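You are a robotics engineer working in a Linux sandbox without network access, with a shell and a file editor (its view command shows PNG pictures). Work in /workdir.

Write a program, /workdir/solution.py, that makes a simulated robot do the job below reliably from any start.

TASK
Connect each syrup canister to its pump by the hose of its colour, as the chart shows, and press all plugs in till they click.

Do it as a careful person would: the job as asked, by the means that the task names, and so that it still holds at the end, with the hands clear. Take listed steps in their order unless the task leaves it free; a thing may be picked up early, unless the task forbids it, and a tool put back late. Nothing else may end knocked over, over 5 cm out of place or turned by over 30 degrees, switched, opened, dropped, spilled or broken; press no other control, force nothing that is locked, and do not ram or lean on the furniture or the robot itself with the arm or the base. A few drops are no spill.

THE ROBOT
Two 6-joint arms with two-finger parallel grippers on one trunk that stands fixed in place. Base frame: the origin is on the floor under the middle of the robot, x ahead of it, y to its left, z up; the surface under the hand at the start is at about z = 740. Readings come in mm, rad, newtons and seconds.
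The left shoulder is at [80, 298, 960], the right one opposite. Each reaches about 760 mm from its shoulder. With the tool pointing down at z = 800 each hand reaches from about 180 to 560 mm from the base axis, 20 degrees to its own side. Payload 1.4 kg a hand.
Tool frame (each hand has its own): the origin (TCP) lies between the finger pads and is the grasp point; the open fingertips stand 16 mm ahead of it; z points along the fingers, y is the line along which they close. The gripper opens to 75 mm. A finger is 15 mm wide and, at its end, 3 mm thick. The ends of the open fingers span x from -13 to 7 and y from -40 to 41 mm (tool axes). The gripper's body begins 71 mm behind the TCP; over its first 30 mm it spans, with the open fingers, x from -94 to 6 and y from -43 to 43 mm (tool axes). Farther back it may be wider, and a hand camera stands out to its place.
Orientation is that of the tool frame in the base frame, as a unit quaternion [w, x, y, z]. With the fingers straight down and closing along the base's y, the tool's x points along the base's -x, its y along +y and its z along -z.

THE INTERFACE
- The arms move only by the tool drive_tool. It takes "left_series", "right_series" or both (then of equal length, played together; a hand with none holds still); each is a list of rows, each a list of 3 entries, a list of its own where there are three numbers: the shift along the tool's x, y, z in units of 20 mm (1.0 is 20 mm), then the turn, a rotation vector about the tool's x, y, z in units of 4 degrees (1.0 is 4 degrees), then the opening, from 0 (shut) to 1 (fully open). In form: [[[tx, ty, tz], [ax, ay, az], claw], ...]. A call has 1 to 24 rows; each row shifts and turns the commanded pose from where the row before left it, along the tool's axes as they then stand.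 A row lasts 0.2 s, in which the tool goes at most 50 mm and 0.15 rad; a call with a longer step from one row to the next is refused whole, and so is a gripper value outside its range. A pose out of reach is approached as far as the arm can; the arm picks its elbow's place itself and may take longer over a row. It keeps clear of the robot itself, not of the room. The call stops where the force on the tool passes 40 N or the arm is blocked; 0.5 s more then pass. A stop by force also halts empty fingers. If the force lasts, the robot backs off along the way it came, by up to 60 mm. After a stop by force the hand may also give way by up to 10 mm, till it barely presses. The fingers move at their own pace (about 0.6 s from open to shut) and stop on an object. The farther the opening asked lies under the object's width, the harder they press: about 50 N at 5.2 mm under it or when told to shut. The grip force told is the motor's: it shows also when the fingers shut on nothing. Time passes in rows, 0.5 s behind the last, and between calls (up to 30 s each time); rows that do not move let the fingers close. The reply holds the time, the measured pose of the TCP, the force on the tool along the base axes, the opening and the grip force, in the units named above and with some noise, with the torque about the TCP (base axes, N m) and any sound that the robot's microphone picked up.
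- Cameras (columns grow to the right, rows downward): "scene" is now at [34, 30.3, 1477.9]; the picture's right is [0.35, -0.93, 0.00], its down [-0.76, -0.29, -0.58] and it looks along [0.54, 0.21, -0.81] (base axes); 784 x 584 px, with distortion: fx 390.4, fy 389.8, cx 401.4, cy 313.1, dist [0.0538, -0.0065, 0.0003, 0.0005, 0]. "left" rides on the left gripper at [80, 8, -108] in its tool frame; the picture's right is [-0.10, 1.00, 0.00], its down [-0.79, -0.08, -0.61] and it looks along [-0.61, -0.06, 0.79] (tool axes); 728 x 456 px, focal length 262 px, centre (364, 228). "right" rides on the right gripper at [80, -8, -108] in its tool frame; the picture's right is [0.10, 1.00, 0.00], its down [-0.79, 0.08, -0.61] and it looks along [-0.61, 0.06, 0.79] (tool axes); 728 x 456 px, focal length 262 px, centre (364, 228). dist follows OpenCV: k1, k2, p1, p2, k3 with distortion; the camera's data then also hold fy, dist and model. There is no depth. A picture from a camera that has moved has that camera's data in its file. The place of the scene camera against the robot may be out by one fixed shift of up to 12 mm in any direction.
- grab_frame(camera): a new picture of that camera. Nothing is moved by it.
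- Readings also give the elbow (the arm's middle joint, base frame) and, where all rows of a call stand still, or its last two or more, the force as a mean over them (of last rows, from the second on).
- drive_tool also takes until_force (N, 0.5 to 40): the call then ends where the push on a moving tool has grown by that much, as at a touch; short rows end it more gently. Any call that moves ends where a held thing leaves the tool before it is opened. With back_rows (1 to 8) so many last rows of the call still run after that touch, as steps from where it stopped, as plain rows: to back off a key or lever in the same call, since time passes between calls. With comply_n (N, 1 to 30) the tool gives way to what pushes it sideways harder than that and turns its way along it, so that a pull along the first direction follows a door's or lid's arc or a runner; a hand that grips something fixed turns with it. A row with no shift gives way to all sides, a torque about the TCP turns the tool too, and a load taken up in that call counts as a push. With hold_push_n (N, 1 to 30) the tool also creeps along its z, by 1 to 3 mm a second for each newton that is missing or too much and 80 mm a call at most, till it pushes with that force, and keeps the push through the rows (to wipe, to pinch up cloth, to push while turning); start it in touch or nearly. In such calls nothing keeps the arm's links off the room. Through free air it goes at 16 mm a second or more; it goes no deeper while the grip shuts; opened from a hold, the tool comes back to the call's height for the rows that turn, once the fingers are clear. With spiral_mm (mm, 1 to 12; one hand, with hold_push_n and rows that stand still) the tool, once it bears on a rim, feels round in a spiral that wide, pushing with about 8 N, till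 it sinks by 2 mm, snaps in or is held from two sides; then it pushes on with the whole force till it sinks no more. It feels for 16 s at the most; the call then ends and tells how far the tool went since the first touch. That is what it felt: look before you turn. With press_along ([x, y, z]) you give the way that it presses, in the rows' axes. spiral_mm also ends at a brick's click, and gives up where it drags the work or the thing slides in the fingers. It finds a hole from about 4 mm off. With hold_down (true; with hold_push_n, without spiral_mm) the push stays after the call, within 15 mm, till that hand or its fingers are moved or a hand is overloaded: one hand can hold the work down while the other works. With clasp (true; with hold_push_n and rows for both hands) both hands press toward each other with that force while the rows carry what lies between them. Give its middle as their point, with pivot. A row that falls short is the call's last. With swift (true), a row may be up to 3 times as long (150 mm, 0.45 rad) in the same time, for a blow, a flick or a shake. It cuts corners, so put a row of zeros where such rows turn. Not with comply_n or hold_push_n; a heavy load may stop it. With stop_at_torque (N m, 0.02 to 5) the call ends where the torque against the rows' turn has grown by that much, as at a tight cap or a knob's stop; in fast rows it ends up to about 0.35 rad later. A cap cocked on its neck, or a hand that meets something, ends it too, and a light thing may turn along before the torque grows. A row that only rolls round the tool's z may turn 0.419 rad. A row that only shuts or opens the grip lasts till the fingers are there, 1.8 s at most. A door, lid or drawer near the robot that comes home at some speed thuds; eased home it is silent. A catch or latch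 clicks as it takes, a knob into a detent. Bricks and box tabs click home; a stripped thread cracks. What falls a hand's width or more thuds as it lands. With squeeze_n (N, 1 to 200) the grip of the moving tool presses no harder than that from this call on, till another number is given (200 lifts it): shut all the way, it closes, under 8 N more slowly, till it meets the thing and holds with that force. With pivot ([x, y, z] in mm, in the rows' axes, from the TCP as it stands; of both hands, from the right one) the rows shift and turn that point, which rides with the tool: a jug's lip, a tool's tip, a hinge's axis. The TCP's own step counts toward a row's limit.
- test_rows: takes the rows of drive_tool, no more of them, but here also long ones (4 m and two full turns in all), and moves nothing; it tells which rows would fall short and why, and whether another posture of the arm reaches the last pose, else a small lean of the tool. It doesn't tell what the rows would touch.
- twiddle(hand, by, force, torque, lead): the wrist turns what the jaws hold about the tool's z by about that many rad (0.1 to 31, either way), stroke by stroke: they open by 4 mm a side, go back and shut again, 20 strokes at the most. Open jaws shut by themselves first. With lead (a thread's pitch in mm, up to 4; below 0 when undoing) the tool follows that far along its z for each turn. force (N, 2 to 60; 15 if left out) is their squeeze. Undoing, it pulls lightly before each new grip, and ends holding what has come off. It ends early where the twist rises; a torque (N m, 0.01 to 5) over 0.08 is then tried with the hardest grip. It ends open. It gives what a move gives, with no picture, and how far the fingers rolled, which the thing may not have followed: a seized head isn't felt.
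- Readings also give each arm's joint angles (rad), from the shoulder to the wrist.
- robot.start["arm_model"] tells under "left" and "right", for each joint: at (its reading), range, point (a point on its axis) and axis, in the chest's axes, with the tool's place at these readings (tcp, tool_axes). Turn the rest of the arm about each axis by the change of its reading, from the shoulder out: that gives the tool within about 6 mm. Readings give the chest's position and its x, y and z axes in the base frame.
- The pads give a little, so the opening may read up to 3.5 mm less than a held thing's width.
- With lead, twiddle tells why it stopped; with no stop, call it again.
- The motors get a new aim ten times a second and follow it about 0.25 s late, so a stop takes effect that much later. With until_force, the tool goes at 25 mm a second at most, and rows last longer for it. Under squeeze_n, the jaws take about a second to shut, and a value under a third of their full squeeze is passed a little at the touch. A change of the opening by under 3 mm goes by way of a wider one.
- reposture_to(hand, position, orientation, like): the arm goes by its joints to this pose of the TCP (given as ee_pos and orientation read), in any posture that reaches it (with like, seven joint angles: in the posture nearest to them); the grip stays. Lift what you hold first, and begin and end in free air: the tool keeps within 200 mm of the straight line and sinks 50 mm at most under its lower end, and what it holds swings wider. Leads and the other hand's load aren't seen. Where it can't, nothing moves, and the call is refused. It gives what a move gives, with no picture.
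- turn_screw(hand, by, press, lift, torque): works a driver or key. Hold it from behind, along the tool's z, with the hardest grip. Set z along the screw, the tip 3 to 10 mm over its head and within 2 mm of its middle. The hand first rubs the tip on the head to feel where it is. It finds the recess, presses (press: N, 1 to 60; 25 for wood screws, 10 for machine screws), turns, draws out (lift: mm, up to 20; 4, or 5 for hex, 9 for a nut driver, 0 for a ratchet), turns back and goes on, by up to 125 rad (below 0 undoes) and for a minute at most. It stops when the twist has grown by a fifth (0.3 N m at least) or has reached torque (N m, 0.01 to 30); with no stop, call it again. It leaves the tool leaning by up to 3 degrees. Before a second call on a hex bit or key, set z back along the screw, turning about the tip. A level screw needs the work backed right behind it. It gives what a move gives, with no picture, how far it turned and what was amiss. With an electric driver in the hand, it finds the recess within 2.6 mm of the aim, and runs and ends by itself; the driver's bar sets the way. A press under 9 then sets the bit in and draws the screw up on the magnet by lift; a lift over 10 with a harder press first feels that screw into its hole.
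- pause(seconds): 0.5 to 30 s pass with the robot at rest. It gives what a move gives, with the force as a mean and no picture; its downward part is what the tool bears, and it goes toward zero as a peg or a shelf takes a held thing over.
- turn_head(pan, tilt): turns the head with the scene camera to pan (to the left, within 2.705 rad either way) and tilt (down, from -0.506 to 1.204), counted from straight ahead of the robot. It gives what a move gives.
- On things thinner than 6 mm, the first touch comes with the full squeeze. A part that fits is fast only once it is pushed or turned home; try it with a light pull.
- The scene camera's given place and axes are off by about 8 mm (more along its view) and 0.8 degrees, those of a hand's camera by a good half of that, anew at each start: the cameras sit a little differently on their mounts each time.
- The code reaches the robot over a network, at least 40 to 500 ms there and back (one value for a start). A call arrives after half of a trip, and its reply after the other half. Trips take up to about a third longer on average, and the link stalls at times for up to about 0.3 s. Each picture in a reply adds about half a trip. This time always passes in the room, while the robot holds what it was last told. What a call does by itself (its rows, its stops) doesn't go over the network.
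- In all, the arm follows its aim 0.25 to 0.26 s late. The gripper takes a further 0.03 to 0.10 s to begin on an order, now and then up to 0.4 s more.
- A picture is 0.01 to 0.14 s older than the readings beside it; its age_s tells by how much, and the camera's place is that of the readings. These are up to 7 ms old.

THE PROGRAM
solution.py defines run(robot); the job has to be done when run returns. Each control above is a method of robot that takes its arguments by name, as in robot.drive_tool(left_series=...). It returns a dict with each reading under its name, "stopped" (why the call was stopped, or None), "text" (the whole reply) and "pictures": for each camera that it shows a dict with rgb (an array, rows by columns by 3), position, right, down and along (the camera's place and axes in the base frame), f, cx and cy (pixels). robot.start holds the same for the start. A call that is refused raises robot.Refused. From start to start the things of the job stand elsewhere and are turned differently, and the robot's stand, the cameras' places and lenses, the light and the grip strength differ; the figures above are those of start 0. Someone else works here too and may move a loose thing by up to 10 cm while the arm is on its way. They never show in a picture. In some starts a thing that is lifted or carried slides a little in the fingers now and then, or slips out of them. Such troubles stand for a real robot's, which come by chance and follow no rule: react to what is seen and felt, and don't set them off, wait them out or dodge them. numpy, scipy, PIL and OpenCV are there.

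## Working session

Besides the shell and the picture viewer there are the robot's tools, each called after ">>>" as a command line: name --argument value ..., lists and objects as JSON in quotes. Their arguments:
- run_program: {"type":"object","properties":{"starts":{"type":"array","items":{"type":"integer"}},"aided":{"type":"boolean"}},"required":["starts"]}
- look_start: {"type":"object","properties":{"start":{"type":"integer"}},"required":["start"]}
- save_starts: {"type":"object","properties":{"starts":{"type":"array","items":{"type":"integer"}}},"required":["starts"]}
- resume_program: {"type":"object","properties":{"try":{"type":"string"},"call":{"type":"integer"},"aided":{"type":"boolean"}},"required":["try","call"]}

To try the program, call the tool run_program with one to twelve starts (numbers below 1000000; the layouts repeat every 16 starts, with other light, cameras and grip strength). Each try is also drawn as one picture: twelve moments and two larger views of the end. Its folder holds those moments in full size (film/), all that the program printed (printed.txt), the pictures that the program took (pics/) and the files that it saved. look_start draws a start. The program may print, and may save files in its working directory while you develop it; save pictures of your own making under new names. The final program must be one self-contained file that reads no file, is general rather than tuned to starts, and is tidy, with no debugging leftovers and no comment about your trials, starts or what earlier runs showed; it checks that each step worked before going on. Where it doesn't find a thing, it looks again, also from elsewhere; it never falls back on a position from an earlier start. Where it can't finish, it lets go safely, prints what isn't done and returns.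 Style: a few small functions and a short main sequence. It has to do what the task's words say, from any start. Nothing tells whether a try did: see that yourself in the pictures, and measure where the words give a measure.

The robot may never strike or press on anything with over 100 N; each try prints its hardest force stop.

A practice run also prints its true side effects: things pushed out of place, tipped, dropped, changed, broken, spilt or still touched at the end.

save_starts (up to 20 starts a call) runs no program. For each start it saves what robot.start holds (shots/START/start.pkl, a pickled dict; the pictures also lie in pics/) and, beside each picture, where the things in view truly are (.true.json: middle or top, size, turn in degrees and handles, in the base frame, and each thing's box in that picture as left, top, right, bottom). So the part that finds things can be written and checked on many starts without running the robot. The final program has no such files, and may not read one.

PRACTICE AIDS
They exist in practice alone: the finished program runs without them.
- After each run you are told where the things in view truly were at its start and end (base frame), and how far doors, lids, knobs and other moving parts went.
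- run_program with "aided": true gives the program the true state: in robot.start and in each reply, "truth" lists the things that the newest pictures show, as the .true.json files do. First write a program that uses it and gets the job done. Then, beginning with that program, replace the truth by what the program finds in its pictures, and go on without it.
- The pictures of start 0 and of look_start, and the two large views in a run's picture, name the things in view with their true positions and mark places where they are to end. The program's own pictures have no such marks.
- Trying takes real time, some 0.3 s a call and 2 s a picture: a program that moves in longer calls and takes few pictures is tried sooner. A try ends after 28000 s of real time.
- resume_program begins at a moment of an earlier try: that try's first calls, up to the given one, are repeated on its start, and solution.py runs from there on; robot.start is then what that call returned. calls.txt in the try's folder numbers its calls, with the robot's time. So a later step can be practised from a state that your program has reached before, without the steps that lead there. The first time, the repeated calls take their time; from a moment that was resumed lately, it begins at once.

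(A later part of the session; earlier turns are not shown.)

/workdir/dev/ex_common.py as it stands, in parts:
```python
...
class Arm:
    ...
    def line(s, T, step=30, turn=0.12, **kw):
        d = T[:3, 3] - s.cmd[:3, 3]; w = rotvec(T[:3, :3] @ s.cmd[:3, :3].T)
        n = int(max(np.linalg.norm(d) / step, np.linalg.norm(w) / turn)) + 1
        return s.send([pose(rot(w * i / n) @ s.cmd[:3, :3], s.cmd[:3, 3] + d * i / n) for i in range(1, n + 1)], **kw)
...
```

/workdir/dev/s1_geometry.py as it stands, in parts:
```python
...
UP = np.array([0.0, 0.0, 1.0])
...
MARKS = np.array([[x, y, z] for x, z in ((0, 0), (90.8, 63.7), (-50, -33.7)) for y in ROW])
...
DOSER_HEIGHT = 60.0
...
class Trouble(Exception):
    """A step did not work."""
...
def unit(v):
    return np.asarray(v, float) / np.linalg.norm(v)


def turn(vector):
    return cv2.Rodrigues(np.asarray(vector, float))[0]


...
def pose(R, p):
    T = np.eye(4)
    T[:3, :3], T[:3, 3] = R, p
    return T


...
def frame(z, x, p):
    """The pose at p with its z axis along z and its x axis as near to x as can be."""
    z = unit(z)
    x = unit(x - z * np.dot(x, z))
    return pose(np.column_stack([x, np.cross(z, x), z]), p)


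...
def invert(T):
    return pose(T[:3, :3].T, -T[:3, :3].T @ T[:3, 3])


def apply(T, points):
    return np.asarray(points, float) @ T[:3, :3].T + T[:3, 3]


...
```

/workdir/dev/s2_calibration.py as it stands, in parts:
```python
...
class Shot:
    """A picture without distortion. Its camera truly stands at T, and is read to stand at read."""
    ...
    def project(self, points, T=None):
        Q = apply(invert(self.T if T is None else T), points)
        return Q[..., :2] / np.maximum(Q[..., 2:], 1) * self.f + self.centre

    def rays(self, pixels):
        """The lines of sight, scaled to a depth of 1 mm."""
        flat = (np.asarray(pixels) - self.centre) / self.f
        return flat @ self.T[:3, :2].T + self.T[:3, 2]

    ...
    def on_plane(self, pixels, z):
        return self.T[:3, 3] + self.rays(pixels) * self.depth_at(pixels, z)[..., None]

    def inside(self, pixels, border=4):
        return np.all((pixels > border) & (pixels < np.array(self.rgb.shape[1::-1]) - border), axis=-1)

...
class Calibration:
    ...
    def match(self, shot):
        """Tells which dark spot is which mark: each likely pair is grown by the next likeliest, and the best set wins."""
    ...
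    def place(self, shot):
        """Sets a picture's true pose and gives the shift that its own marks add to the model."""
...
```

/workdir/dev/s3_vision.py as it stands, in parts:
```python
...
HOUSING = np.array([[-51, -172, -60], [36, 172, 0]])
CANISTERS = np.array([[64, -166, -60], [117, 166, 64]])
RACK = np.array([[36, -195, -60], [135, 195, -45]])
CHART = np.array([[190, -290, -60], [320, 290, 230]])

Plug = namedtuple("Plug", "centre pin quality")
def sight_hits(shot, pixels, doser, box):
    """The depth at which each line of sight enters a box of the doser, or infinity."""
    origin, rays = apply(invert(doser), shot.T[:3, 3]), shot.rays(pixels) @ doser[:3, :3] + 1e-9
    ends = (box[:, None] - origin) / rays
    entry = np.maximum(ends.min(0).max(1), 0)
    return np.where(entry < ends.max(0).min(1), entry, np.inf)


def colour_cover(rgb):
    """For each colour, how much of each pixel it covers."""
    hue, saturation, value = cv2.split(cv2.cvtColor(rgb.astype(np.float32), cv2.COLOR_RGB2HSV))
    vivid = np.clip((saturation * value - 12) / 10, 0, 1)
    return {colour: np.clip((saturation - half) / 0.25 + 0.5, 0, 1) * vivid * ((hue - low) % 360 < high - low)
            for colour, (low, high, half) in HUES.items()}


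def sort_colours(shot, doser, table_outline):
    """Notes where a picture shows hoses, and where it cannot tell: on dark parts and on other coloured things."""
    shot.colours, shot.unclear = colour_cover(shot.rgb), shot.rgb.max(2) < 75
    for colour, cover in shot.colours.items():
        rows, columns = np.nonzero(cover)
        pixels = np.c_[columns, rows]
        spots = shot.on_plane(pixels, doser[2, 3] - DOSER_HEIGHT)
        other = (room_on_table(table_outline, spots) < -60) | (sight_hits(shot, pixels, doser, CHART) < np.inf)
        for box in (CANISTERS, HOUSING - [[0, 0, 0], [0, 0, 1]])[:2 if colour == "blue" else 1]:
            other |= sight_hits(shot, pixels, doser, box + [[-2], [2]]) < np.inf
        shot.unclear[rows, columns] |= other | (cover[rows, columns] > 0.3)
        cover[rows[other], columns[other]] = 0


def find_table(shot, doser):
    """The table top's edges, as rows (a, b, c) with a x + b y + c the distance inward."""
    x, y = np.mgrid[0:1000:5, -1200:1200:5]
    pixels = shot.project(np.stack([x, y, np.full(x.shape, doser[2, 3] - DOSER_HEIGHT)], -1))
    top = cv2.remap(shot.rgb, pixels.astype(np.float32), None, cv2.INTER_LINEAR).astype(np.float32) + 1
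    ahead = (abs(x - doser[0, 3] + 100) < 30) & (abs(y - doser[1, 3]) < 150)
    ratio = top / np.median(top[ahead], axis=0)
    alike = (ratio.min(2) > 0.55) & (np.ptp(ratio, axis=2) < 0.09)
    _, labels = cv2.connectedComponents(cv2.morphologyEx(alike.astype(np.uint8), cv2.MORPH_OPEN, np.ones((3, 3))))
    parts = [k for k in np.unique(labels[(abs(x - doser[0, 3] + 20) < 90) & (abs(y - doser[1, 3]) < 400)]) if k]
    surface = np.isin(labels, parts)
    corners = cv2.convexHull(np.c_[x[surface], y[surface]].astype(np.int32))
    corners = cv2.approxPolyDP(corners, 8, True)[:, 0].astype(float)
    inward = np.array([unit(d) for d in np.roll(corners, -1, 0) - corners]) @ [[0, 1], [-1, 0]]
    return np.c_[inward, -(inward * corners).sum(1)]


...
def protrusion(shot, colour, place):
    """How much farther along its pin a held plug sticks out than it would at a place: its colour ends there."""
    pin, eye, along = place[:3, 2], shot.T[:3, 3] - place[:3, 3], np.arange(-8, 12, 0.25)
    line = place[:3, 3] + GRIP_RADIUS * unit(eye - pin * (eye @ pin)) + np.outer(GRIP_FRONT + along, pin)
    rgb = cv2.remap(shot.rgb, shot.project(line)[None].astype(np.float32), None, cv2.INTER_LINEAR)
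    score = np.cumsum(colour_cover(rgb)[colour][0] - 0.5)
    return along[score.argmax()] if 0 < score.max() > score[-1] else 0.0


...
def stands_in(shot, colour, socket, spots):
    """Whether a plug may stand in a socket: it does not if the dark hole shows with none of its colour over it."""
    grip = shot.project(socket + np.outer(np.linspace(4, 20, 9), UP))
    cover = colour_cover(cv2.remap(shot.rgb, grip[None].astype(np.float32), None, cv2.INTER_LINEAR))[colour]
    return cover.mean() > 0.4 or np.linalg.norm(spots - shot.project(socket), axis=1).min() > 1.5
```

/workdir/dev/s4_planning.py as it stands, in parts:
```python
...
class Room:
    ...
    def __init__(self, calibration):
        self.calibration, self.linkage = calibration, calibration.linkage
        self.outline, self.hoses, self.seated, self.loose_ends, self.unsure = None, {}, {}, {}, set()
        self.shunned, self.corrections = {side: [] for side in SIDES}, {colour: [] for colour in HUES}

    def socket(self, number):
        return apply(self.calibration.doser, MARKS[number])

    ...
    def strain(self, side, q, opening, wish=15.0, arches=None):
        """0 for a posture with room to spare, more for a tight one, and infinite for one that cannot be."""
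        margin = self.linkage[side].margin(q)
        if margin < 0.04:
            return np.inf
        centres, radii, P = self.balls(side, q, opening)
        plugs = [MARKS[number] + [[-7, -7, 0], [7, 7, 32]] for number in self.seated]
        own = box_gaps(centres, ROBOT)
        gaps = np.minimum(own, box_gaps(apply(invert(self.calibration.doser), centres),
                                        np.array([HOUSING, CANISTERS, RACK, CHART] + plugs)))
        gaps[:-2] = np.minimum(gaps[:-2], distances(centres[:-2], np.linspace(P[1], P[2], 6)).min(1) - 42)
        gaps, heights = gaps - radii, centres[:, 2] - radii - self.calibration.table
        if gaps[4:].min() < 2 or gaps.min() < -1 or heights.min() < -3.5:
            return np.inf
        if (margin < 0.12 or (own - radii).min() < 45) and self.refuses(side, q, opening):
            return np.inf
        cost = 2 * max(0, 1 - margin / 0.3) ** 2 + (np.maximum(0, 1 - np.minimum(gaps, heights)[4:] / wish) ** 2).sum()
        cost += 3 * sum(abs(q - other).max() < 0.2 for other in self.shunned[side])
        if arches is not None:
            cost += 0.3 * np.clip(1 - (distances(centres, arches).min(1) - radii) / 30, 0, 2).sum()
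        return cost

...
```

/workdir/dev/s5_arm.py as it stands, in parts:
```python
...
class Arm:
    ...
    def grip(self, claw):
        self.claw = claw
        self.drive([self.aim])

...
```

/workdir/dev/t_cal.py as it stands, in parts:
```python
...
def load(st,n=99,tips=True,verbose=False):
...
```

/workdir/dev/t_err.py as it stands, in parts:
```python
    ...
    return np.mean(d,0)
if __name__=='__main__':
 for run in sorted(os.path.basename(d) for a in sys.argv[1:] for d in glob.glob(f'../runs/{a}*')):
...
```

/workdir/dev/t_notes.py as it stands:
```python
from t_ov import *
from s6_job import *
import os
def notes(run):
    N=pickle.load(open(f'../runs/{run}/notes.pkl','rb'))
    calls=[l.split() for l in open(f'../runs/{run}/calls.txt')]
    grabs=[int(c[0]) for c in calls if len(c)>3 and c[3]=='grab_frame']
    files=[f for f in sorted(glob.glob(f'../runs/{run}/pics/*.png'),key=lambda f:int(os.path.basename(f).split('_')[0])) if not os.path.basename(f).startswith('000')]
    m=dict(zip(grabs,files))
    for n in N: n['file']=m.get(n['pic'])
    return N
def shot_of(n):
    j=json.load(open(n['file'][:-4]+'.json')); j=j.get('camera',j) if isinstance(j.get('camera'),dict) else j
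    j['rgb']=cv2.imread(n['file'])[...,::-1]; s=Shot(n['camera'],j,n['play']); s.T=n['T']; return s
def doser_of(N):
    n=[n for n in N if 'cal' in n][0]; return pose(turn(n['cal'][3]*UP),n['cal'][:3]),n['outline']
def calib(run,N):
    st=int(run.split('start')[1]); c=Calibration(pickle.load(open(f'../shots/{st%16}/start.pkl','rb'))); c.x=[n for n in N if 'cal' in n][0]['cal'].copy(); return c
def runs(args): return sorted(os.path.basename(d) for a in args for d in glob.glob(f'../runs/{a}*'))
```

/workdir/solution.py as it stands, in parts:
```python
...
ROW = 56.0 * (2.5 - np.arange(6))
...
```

View /tmp/m.png

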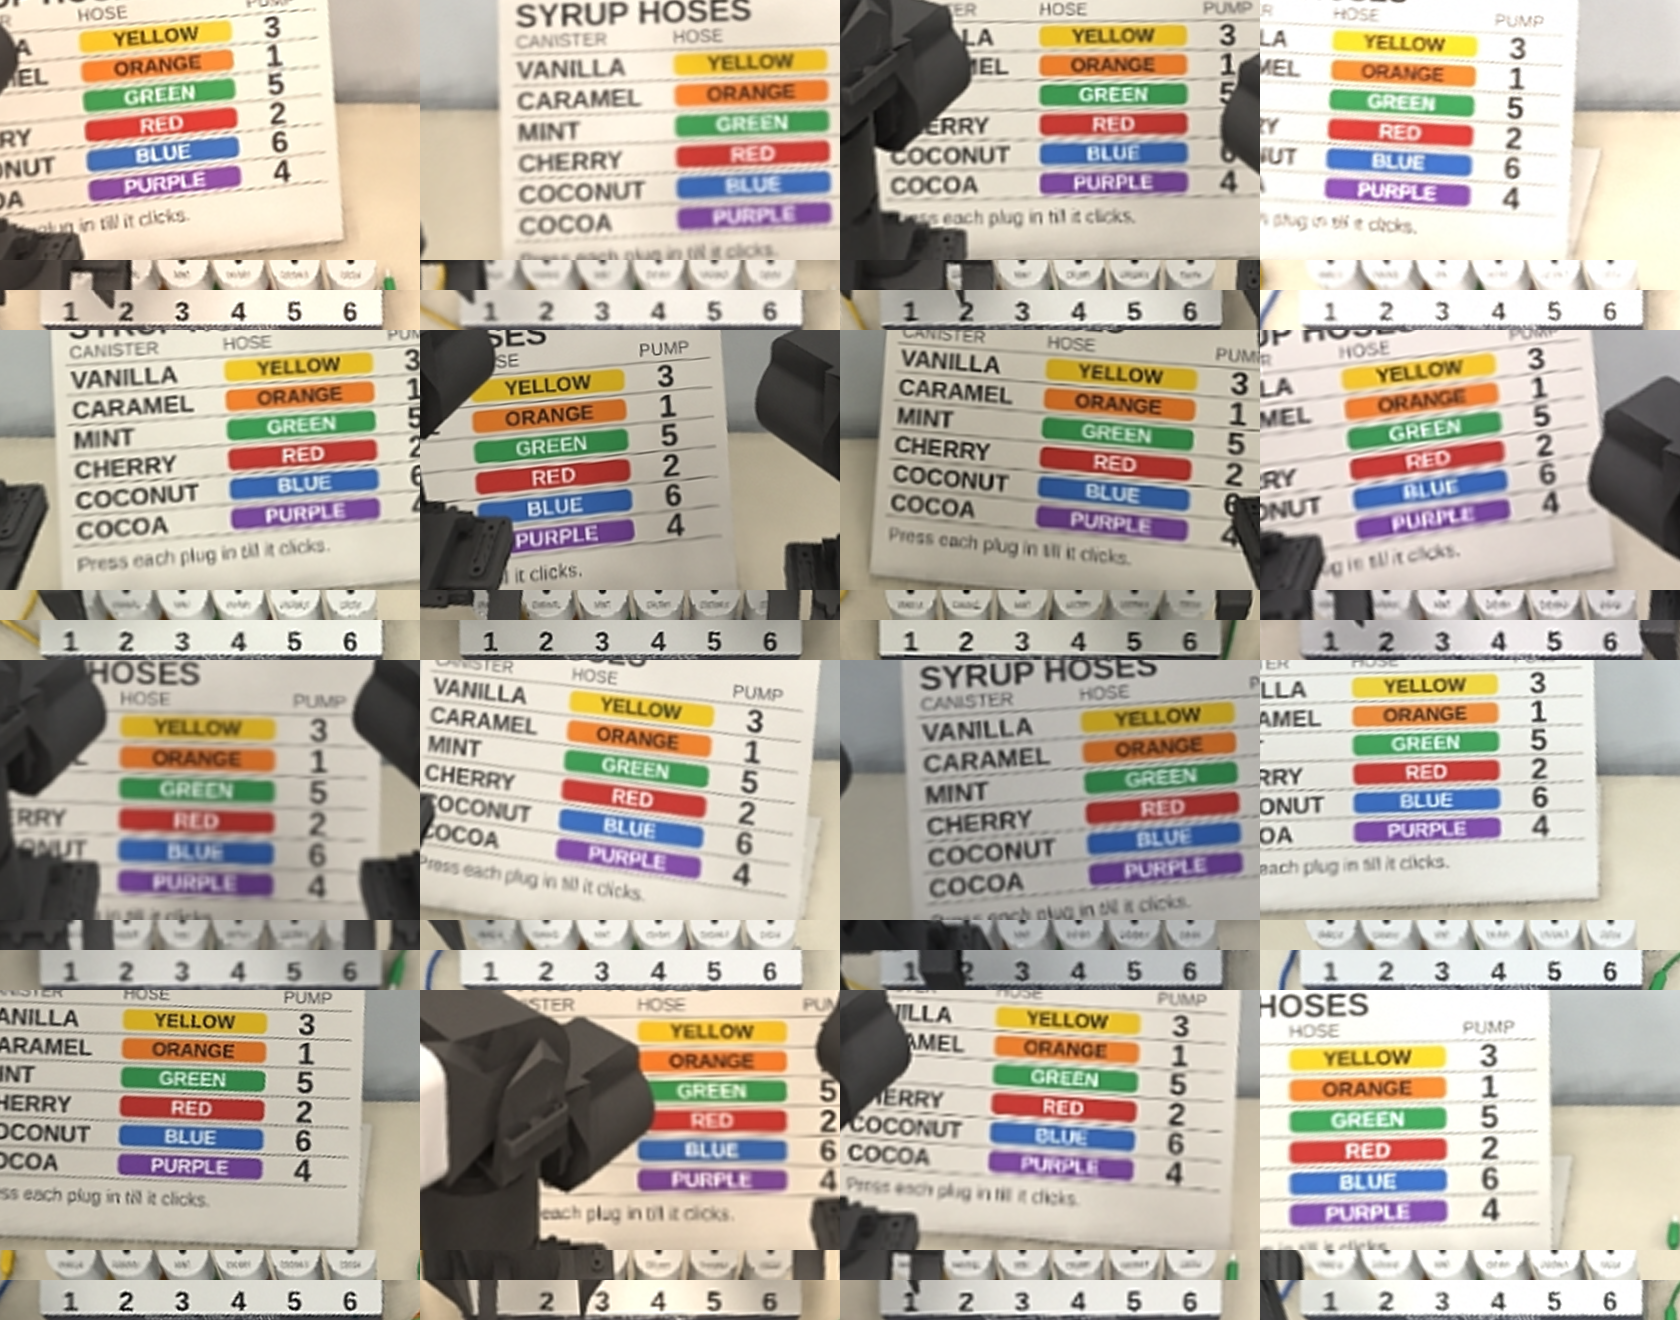

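```bash
cd /workdir/dev; cat > t_chart1.py <<'E'
from t_notes import *
def load_run(run):
    N=notes(run); c=calib(run,N); shots=[]
    fs=[f for f in sorted(glob.glob(f'../runs/{run}/pics/*.png'),key=lambda f:int(os.path.basename(f).split('_')[0])) if not os.path.basename(f).startswith('000')]
    for f in fs:
        cam=f.split('_')[-1][:-4]
        if cam=='scene' and shots: break
        j=json.load(open(f[:-4]+'.json')); j=j.get('camera',j) if isinstance(j.get('camera'),dict) else j
        j['rgb']=cv2.imread(f)[...,::-1]; s=Shot(cam,j); c.covariance=np.diag((c.spread/30)**2); c.match(s); c.place(s); shots.append(s)
    return c,shots
def sample(s,P): return cv2.remap(s.rgb,s.project(P).astype(np.float32),None,cv2.INTER_CUBIC)
if __name__=='__main__':
  ims=[]
  for run in runs(['014']):
    c,shots=load_run(run); rows=[]
    a,z=np.meshgrid(np.linspace(-1.5,1.5,120),np.arange(50,-10,-.66))
    side=lambda k:apply(c.doser,np.stack([90.8-25*np.cos(a),ROW[k]-25*np.sin(a),z],-1))
    y,x=np.meshgrid(np.arange(30,-30,-.5),np.arange(0,-28,-.5))
    lid=lambda k:apply(c.doser,np.stack([90.8+x,ROW[k]+y,63.7+0*x],-1))
    rows.append(np.hstack([sample(shots[0],side(k)) for k in range(6)]))
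    def best(k):
        def res(s):
            p=s.project(lid(k)); 
            if 6+k not in s.marks: return 0
            return min(np.linalg.norm(p[0,0]-p[0,-1])/60,np.linalg.norm(p[0,60]-p[-1,60])/28)
        s=max(shots,key=res); im=sample(s,lid(k)).copy(); cv2.putText(im,'%.1f'%res(s),(0,10),0,.35,(255,0,255)); return im
    rows.append(np.hstack([best(k) for k in range(6)]))
    ims.append(np.vstack(rows)[...,::-1])
  cv2.imwrite('/tmp/m.png',np.vstack([np.hstack(ims[i:i+2]) for i in range(0,6,2)]))
E
python3 t_chart1.py
```

```text
(no output)
```

View /tmp/m.png

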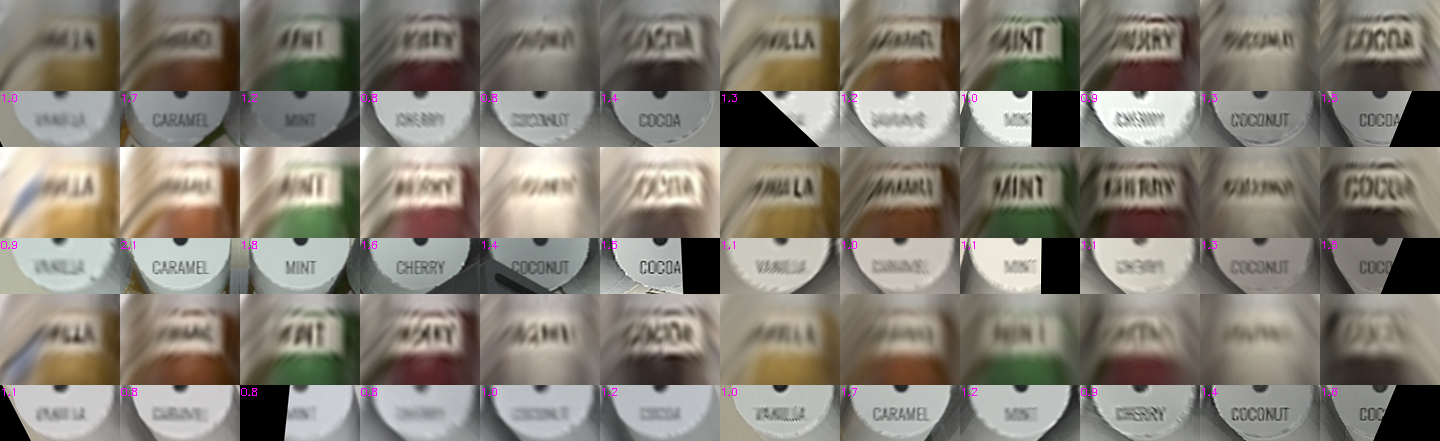

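```bash
cd /workdir/dev; python3 - <<'E'
def sub(f,a,b):
    t=open(f).read(); assert t.count(a)==1,(f,a,t.count(a)); open(f,'w').write(t.replace(a,b))
f='s2_calibration.py'
sub(f,'''    def inside(self, pixels, border=4):''','''    def sample(self, points):
        """The picture's colours at a grid of points."""
        return cv2.remap(self.rgb, self.project(points).astype(np.float32), None, cv2.INTER_LINEAR)

    def inside(self, pixels, border=4):''')
f='s3_vision.py'
sub(f,'''CHART = np.array([[190, -290, -60], [320, 290, 230]])
''','')
sub(f,'''def sort_colours(shot, doser, table_outline):''','''def sort_colours(shot, doser, table_outline, bars):''')
sub(f,'''sight_hits(shot, pixels, doser, CHART) < np.inf)''','''sight_hits(shot, pixels, doser, bars) < np.inf)''')
sub(f,'''    pixels = shot.project(np.stack([x, y, np.full(x.shape, doser[2, 3] - DOSER_HEIGHT)], -1))
    top = cv2.remap(shot.rgb, pixels.astype(np.float32), None, cv2.INTER_LINEAR).astype(np.float32) + 1
''','''    top = shot.sample(np.stack([x, y, np.full(x.shape, doser[2, 3] - DOSER_HEIGHT)], -1)) + 1.0
''')
sub(f,'''    rgb = cv2.remap(shot.rgb, shot.project(line)[None].astype(np.float32), None, cv2.INTER_LINEAR)
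    score = np.cumsum(colour_cover(rgb)[colour][0] - 0.5)
''','''    score = np.cumsum(colour_cover(shot.sample(line[None]))[colour][0] - 0.5)
''')
sub(f,'''    grip = shot.project(socket + np.outer(np.linspace(4, 20, 9), UP))
    cover = colour_cover(cv2.remap(shot.rgb, grip[None].astype(np.float32), None, cv2.INTER_LINEAR))[colour]
''','''    cover = colour_cover(shot.sample(socket + np.outer(np.linspace(4, 20, 9), UP)[None]))[colour]
''')
open(f,'a').write('''

# ---------------------------------------------------------------- the chart

CHART_LEAN, BAR_LENGTH, BAR_HEIGHTS = np.radians(29), 145.0, 135.5 - 26.6 * np.arange(6)
LID_NAMES, PUMP_DIGITS = MARKS[6:12] - [14.7, 0, 0], MARKS[:6] - [31, 0, 0]
FLAT = np.array([[0, -1, 0], [-1, 0, 0], [0, 0, -1]])  # the axes of print on the doser's top: along, down and into it


def outline_on_plane(shot, pixels, z):
    """The middle, the long side and the width of the rectangle round pixels, as they would lie at the height z."""
    corners = cv2.boxPoints(cv2.minAreaRect(shot.on_plane(pixels, z)[:, :2].astype(np.float32)))
    short, long = sorted(np.diff(corners[:3], axis=0), key=np.linalg.norm)
    return np.r_[corners.mean(0), z], np.r_[long * -np.sign(long[1]), 0], np.linalg.norm(short)


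def chart_rows(shot, doser):
    """The frame of each colour's row on the chart, from the top: amid its bar, with x along it and y down the sheet."""
    bars = []
    for colour, cover in colour_cover(shot.rgb).items():
        mask, options = (cv2.resize(cover, None, fx=3, fy=3) > 0.5).astype(np.uint8), []
        for contour in cv2.findContours(mask, cv2.RETR_EXTERNAL, cv2.CHAIN_APPROX_SIMPLE)[0]:
            pixels = (contour[:, 0] - 1) / 3
            middle, long, width = outline_on_plane(shot, pixels, doser[2, 3] + BAR_HEIGHTS.mean())
            x, y, _ = apply(invert(doser), middle)
            options.append((np.linalg.norm([np.linalg.norm(long) - BAR_LENGTH, width - 33, (x - 280) / 8, y / 8]), -x, colour, pixels))
        best = min(options, key=lambda o: o[0], default=[np.inf])
        if best[0] > 45:
            raise Trouble(f"the chart shows no {colour} bar")
        bars.append(best[1:])
    outlines = {colour: outline_on_plane(shot, pixels, doser[2, 3] + z) for (_, colour, pixels), z in zip(sorted(bars), BAR_HEIGHTS)}
    along = unit(np.median([long for _, long, _ in outlines.values()], axis=0))
    into = np.cross(UP, along) * np.cos(CHART_LEAN) - UP * np.sin(CHART_LEAN)
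    return {colour: frame(into, along, middle) for colour, (middle, _, _) in outlines.items()}


def chart_box(rows, doser, low, high, margin):
    """The box in the doser's frame round a rectangle of the sheet, which is counted from the lowest bar."""
    corners = apply(invert(doser) @ list(rows.values())[-1], [[x, y, 0] for x in (low[0], high[0]) for y in (low[1], high[1])])
    return np.array([corners.min(0) - margin, corners.max(0) + margin])


def lettering(shot, T, size, scale=(1, 1)):
    """The dark print round the origin of a frame, in a picture of that size whose pixels are scale mm wide and high."""
    x, y = np.meshgrid(*((np.arange(n) - n / 2) * step for n, step in zip(size, scale)))
    grey = cv2.GaussianBlur(shot.sample(apply(T, np.stack([x, y, 0 * x], -1))).mean(2).astype(np.float32), (0, 0), 0.8)
    ink = 1 - grey / np.maximum(cv2.morphologyEx(grey, cv2.MORPH_CLOSE, np.ones((15, 15))), 1)
    return np.maximum(ink - np.percentile(ink, 15, axis=1, keepdims=True) - 0.02, 0).astype(np.float32)


def likeness(a, b):
    """How well two letterings agree, in outline and in their strokes, where they agree best."""
    def strokes(ink):
        ink = np.pad(ink, ((6, 6), (20, 20)))
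        return ink - 0.8 * cv2.GaussianBlur(ink, (0, 0), 4)

    wide = np.pad(strokes(a), ((6, 6), (50, 50)))
    others = [strokes(cv2.resize(b, None, fx=stretch, fy=1)) for stretch in (0.96, 0.98, 1, 1.02, 1.04)]
    return max(cv2.matchTemplate(wide, other, cv2.TM_CCORR).max() / (np.linalg.norm(wide) * np.linalg.norm(other) + 1e-9) for other in others)


def pair_up(scores):
    """The column that goes with each row, and by how much every other pairing falls behind."""
    def best(barred=None):
        table = scores.copy()
        if barred:
            table[barred] = -1e3
        pairs = linear_sum_assignment(table, maximize=True)
        return table[pairs].sum(), pairs[1]

    total, columns = best()
    return columns, total - max(best(pair)[0] for pair in enumerate(columns))


def compare_digits(shot, rows, doser):
    """How like each row's pump number is to the number before each pump socket."""
    printed = [lettering(shot, doser @ pose(FLAT, p), (36, 26)) for p in PUMP_DIGITS]
    listed = [lettering(shot, T @ pose(np.eye(3), [112, 0, 0]), (44, 28)) for T in rows.values()]
    return np.array([[likeness(a, b) for b in printed] for a in listed])


def compare_names(shot, rows, doser, close_up, lids):
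    """How like each row's syrup is to the name on each of these lids."""
    printed = [lettering(close_up, doser @ pose(FLAT, p), (150, 26), (0.228, 0.34)) for p in LID_NAMES[lids]]
    listed = [lettering(shot, T @ pose(np.eye(3), [-162, 0, 0]), (152, 26)) for T in rows.values()]
    return np.array([[likeness(a, b) for b in printed] for a in listed])
''')
f='s4_planning.py'
sub(f,'''np.array([HOUSING, CANISTERS, RACK, CHART] + plugs)''','''np.array([HOUSING, CANISTERS, RACK, self.chart] + plugs)''')
sub(f,'''        self.outline, self.hoses, self.seated, self.loose_ends, self.unsure = None, {}, {}, {}, set()
''','''        self.outline = self.chart = self.bars = None
        self.hoses, self.seated, self.loose_ends, self.unsure = {}, {}, {}, set()
''')
sub(f,'''    def socket(self, number):''','''    def map_out(self, scene):
        """Notes the table's edges and the chart's place; gives the chart's rows."""
        doser = self.calibration.doser
        self.outline, rows = find_table(scene, doser), chart_rows(scene, doser)
        self.chart, self.bars = chart_box(rows, doser, (-250, -250), (170, 72), 10), chart_box(rows, doser, (-73, -165), (73, 13), 10)
        return rows

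    def sort_colours(self, shot):
        sort_colours(shot, self.calibration.doser, self.outline, self.bars)
        return shot

    def socket(self, number):''')
E
cat > t_chart2.py <<'E'
from t_chart1 import *
np.set_printoptions(precision=2,suppress=True,linewidth=200)
ims=[]
for run in runs(sys.argv[1:]):
    c,shots=load_run(run); D=c.doser; sc=shots[0]; rows=chart_rows(sc,D)
    print(run,list(rows),apply(invert(D),list(rows.values())[-1][:3,3]).round(),pair_up(compare_digits(sc,rows,D)))
    def res(s,k):
        p=s.project(apply(D,LID_NAMES[k]+[[5,18,0],[5,-18,0],[-5,18,0],[-5,-18,0]]))
        if 6+k not in s.marks or not s.inside(p).all(): return 0
        return min(np.linalg.norm(p[0]-p[1])/36,np.linalg.norm(p[0]-p[2])/10)
    best=[max(shots,key=lambda s:res(s,k)) for k in range(6)]
    S=np.hstack([compare_names(sc,rows,D,s,[k]) for k,s in enumerate(best)]); print(np.array([res(s,k) for k,s in enumerate(best)]),pair_up(S)); print(S)
    a=np.hstack([np.pad(lettering(best[k],D@pose(FLAT,LID_NAMES[k]),(150,26),(.228,.34)),((0,2),(0,2)),constant_values=.2) for k in range(6)]+[np.pad(lettering(sc,D@pose(FLAT,p),(36,26)),((0,2),(4,4)),constant_values=.2) for p in PUMP_DIGITS])
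    b=np.hstack([np.pad(lettering(sc,T@pose(np.eye(3),[-162,0,0]),(152,26)),((0,2),(0,0))) for T in rows.values()]+[lettering(sc,T@pose(np.eye(3),[112,0,0]),(44,28)) for T in rows.values()])
    ims+=[a,b]
cv2.imwrite('/tmp/m.png',cv2.resize(np.clip(255-np.vstack(ims)*450,0,255),None,fx=1.5,fy=1.5))
E
python3 t_chart2.py 014
```

```text
Traceback (most recent call last):
  File "/workdir/dev/t_chart2.py", line 5, in <module>
    c,shots=load_run(run); D=c.doser; sc=shots[0]; rows=chart_rows(sc,D)
                                                        ~~~~~~~~~~^^^^^^
  File "/workdir/dev/s3_vision.py", line 257, in chart_rows
    raise Trouble(f"the chart shows no {colour} bar")
s1_geometry.Trouble: the chart shows no red bar
```

View /tmp/m.png

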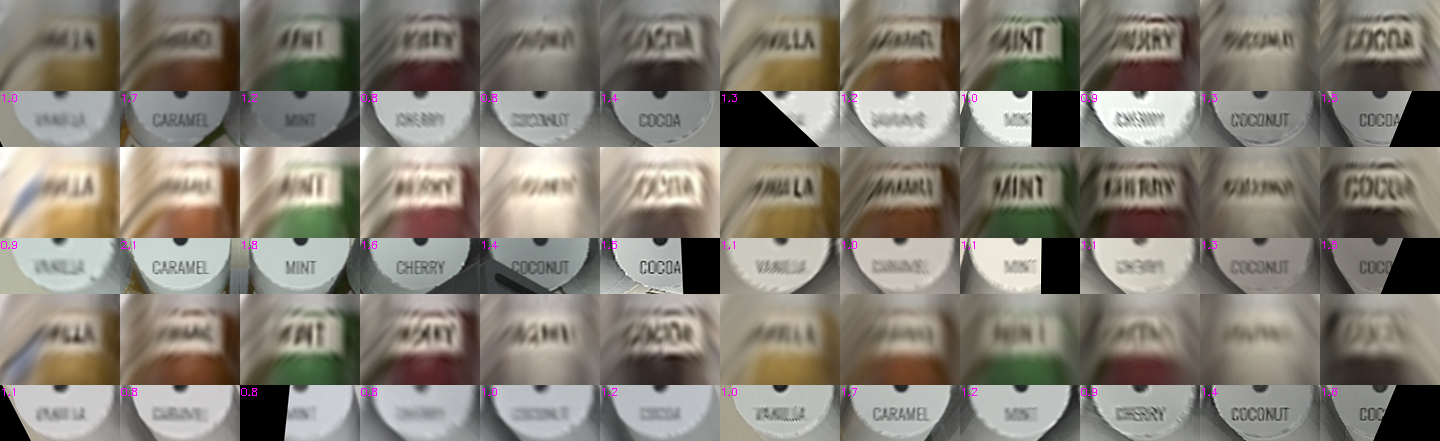

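```bash
cd /workdir/dev; cat > /tmp/a.py <<'E'
import sys; sys.path.insert(0,'/workdir/dev')
from t_chart1 import *
ims=[]
for run in runs(['014']):
    c,shots=load_run(run); sc=shots[0]; u,v=sc.project(apply(c.doser,[283,0,70])).astype(int)
    w=np.s_[v-60:v+60,u-90:u+90]; cov=colour_cover(sc.rgb)
    m=np.zeros_like(sc.rgb); 
    for k,col in zip(cov,[(255,0,0),(255,128,0),(255,255,0),(0,255,0),(0,0,255),(200,0,255)]): m[cov[k]>.5]=col
    ims.append(cv2.resize(np.vstack([sc.rgb[w],m[w]])[...,::-1],None,fx=1.7,fy=1.7,interpolation=0))
cv2.imwrite('/tmp/m.png',np.hstack(ims))
E
python3 /tmp/a.py
```

```text
(no output)
```

View /tmp/m.png

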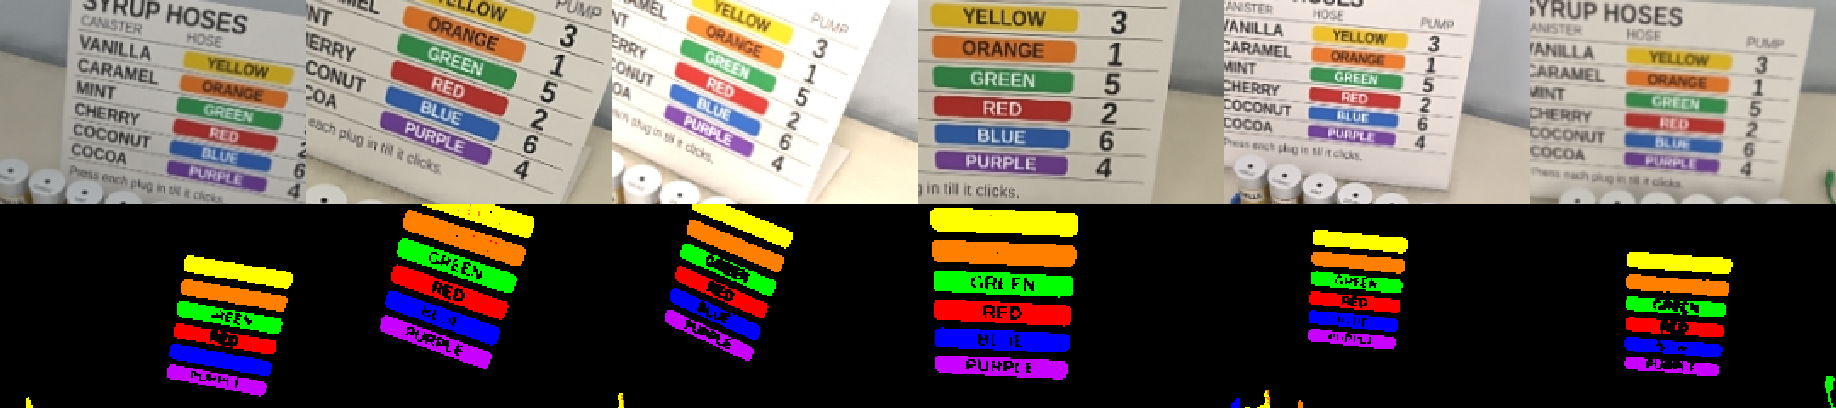

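```bash
cd /workdir/dev; python3 - <<'E'
def sub(f,a,b):
    t=open(f).read(); assert t.count(a)==1,(f,a,t.count(a)); open(f,'w').write(t.replace(a,b))
sub('s3_vision.py','''        mask, options = (cv2.resize(cover, None, fx=3, fy=3) > 0.5).astype(np.uint8), []
''','''        whole = cv2.morphologyEx(cover.astype(np.float32), cv2.MORPH_CLOSE, np.ones((5, 21)))
        mask, options = (cv2.resize(whole, None, fx=3, fy=3) > 0.3).astype(np.uint8), []
''')
E
python3 t_chart2.py 014
```

```text
014_start10 ['yellow', 'orange', 'green', 'red', 'blue', 'purple'] [ 245. -116.    2.] (array([2, 0, 4, 1, 5, 3]), np.float32(0.15919209))
[1.05 1.84 1.22 0.85 0.77 1.33] (array([0, 1, 2, 3, 4, 5]), np.float32(0.2853999))
[[0.48 0.46 0.37 0.33 0.39 0.37]
 [0.32 0.8  0.31 0.42 0.43 0.39]
 [0.29 0.37 0.62 0.28 0.4  0.32]
 [0.36 0.44 0.31 0.49 0.36 0.44]
 [0.34 0.41 0.33 0.27 0.55 0.55]
 [0.37 0.44 0.34 0.32 0.42 0.75]]Traceback (most recent call last):
  File "/workdir/dev/t_chart2.py", line 5, in <module>
    c,shots=load_run(run); D=c.doser; sc=shots[0]; rows=chart_rows(sc,D)
                                                        ~~~~~~~~~~^^^^^^
  File "/workdir/dev/s3_vision.py", line 258, in chart_rows
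    raise Trouble(f"the chart shows no {colour} bar")
s1_geometry.Trouble: the chart shows no orange bar
```

View /tmp/m.png

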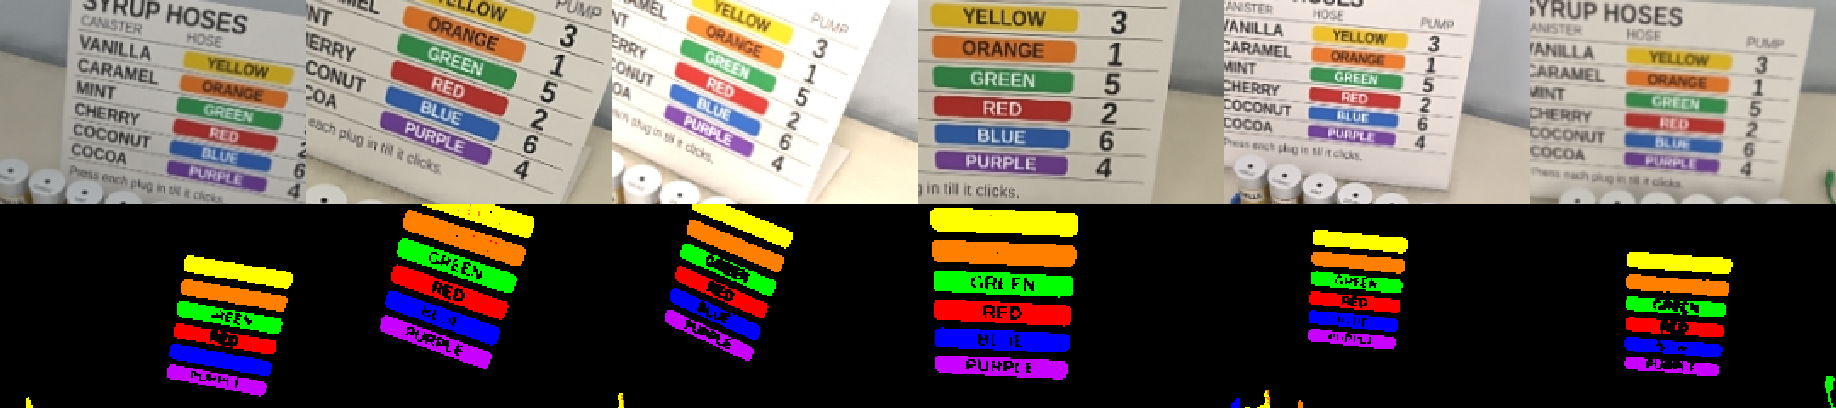

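```bash
cd /workdir/dev; python3 - <<'E'
f='s3_vision.py'; t=open(f).read()
a=t.index('def outline_on_plane'); b=t.index('def chart_box')
t=t[:a]+'''def find_bars(shot, sheet):
    """For each colour, how well a bar of it shows on a sheet, and the pixel at its middle."""
    x, y = np.meshgrid(np.arange(-270, 271, 1.5), np.arange(-170, 171, 1.5))
    points, bars = apply(sheet, np.stack([x, y, 0 * x], -1)), {}
    for colour, cover in colour_cover(shot.sample(points)).items():
        cover = cv2.GaussianBlur(cover.astype(np.float32), (0, 0), 6, sigmaY=1)
        fill = 2 * cv2.blur(cover, (97, 15)) - 2.2 * cv2.blur(cover, (113, 29))
        bars[colour] = fill.max(), shot.project(points.reshape(-1, 3)[fill.argmax()])
    return bars


def chart_rows(shot, doser):
    """The frame of each colour's row on the chart, from the top: amid its bar, with x along it and y down the sheet."""
    sheets = [doser @ pose(turn(yaw * UP) @ turn([0, CHART_LEAN - np.pi / 2, 0]) @ FLAT, [283, 0, BAR_HEIGHTS.mean()])
              for yaw in np.radians(np.arange(-20, 21))]
    sheet, bars = max(((s, find_bars(shot, s)) for s in sheets), key=lambda o: sum(fill for fill, _ in o[1].values()))
    if min(fill for fill, _ in bars.values()) < 0.3:
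        raise Trouble("the chart's coloured bars are not all seen")
    order = sorted(bars, key=lambda colour: -unit(shot.rays(bars[colour][1]))[2])
    return {c: pose(sheet[:3, :3], shot.on_plane(bars[c][1], doser[2, 3] + z)) for c, z in zip(order, BAR_HEIGHTS)}


'''+t[b:]
t=t.replace("CHART_LEAN, BAR_LENGTH, BAR_HEIGHTS = np.radians(29), 145.0, 135.5","CHART_LEAN, BAR_HEIGHTS = np.radians(29), 135.5")
open(f,'w').write(t)
E
time python3 t_chart2.py 014
```

```text
014_start10 ['yellow', 'orange', 'green', 'red', 'blue', 'purple'] [ 244. -115.    2.] (array([2, 0, 4, 1, 5, 3]), np.float32(0.14702702))
[1.05 1.84 1.22 0.85 0.77 1.33] (array([0, 1, 2, 3, 4, 5]), np.float32(0.2804277))
[[0.47 0.45 0.36 0.32 0.39 0.37]
 [0.33 0.79 0.31 0.43 0.43 0.39]
 [0.3  0.37 0.63 0.28 0.4  0.32]
 [0.36 0.45 0.32 0.49 0.37 0.44]
 [0.33 0.42 0.33 0.27 0.53 0.55]
 [0.36 0.44 0.34 0.33 0.43 0.74]]
014_start12 ['yellow', 'orange', 'green', 'red', 'blue', 'purple'] [288.  30.   2.] (array([2, 0, 4, 1, 5, 3]), np.float32(0.1420393))
[0.97 1.31 1.02 0.96 1.3  0.93] (array([0, 1, 2, 3, 4, 5]), np.float32(0.14513397))
[[0.46 0.24 0.29 0.24 0.33 0.39]
 [0.32 0.29 0.27 0.28 0.36 0.38]
 [0.29 0.25 0.45 0.23 0.3  0.31]
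 [0.34 0.27 0.3  0.41 0.43 0.5 ]
 [0.35 0.28 0.25 0.26 0.72 0.56]
 [0.39 0.27 0.28 0.23 0.58 0.74]]
014_start3 ['yellow', 'orange', 'green', 'red', 'blue', 'purple'] [267.  79.   2.] (array([2, 0, 4, 1, 5, 3]), np.float32(0.17044067))
[0.94 2.09 1.79 1.55 1.35 1.26] (array([0, 1, 2, 3, 4, 5]), np.float32(0.2543254))
[[0.55 0.39 0.44 0.26 0.26 0.37]
 [0.3  0.73 0.33 0.39 0.31 0.33]
 [0.29 0.4  0.68 0.26 0.23 0.28]
 [0.32 0.44 0.33 0.75 0.36 0.44]
 [0.3  0.42 0.39 0.29 0.58 0.51]
 [0.32 0.39 0.34 0.3  0.5  0.69]]
014_start5 ['yellow', 'orange', 'green', 'red', 'blue', 'purple'] [246.  73.   2.] (array([2, 0, 4, 1, 5, 3]), np.float32(0.14717817))
[1.1  1.02 0.99 1.17 1.32 1.25] (array([0, 1, 2, 3, 4, 5]), np.float32(0.11079025))
[[0.53 0.26 0.2  0.23 0.33 0.36]
 [0.32 0.37 0.18 0.31 0.36 0.33]
 [0.35 0.3  0.35 0.24 0.27 0.31]
 [0.27 0.34 0.2  0.39 0.35 0.36]
 [0.29 0.31 0.17 0.2  0.67 0.41]
 [0.32 0.33 0.19 0.21 0.54 0.55]]
014_start7 ['yellow', 'orange', 'green', 'red', 'blue', 'purple'] [270.  41.   2.] (array([2, 0, 4, 1, 5, 3]), np.float32(0.18674374))
[0.64 0.92 0.48 0.79 0.99 1.16] (array([0, 1, 2, 3, 4, 5]), np.float32(0.09640026))
[[0.38 0.36 0.38 0.31 0.28 0.4 ]
 [0.29 0.51 0.37 0.4  0.32 0.43]
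 [0.26 0.36 0.41 0.32 0.24 0.3 ]
 [0.24 0.51 0.32 0.52 0.27 0.42]
 [0.21 0.45 0.35 0.3  0.36 0.43]
 [0.23 0.47 0.36 0.34 0.3  0.58]]
014_start8 ['yellow', 'orange', 'green', 'red', 'blue', 'purple'] [226.  15.   2.] (array([2, 0, 4, 1, 5, 3]), np.float32(0.15195274))
[1.01 1.67 1.15 0.92 1.37 0.81] (array([0, 1, 2, 3, 4, 5]), np.float32(0.14582849))
[[0.55 0.4  0.36 0.26 0.31 0.24]
 [0.33 0.79 0.3  0.29 0.35 0.27]
 [0.26 0.35 0.54 0.23 0.24 0.19]
 [0.32 0.46 0.35 0.52 0.41 0.2 ]
 [0.35 0.46 0.36 0.28 0.71 0.25]
 [0.41 0.45 0.4  0.3  0.57 0.25]][ WARN:0@16.442] global loadsave.cpp:1063 imwrite_ Unsupported depth image for selected encoder is fallbacked to CV_8U.

real	0m16.639s
user	0m16.759s
sys	0m0.164s
```

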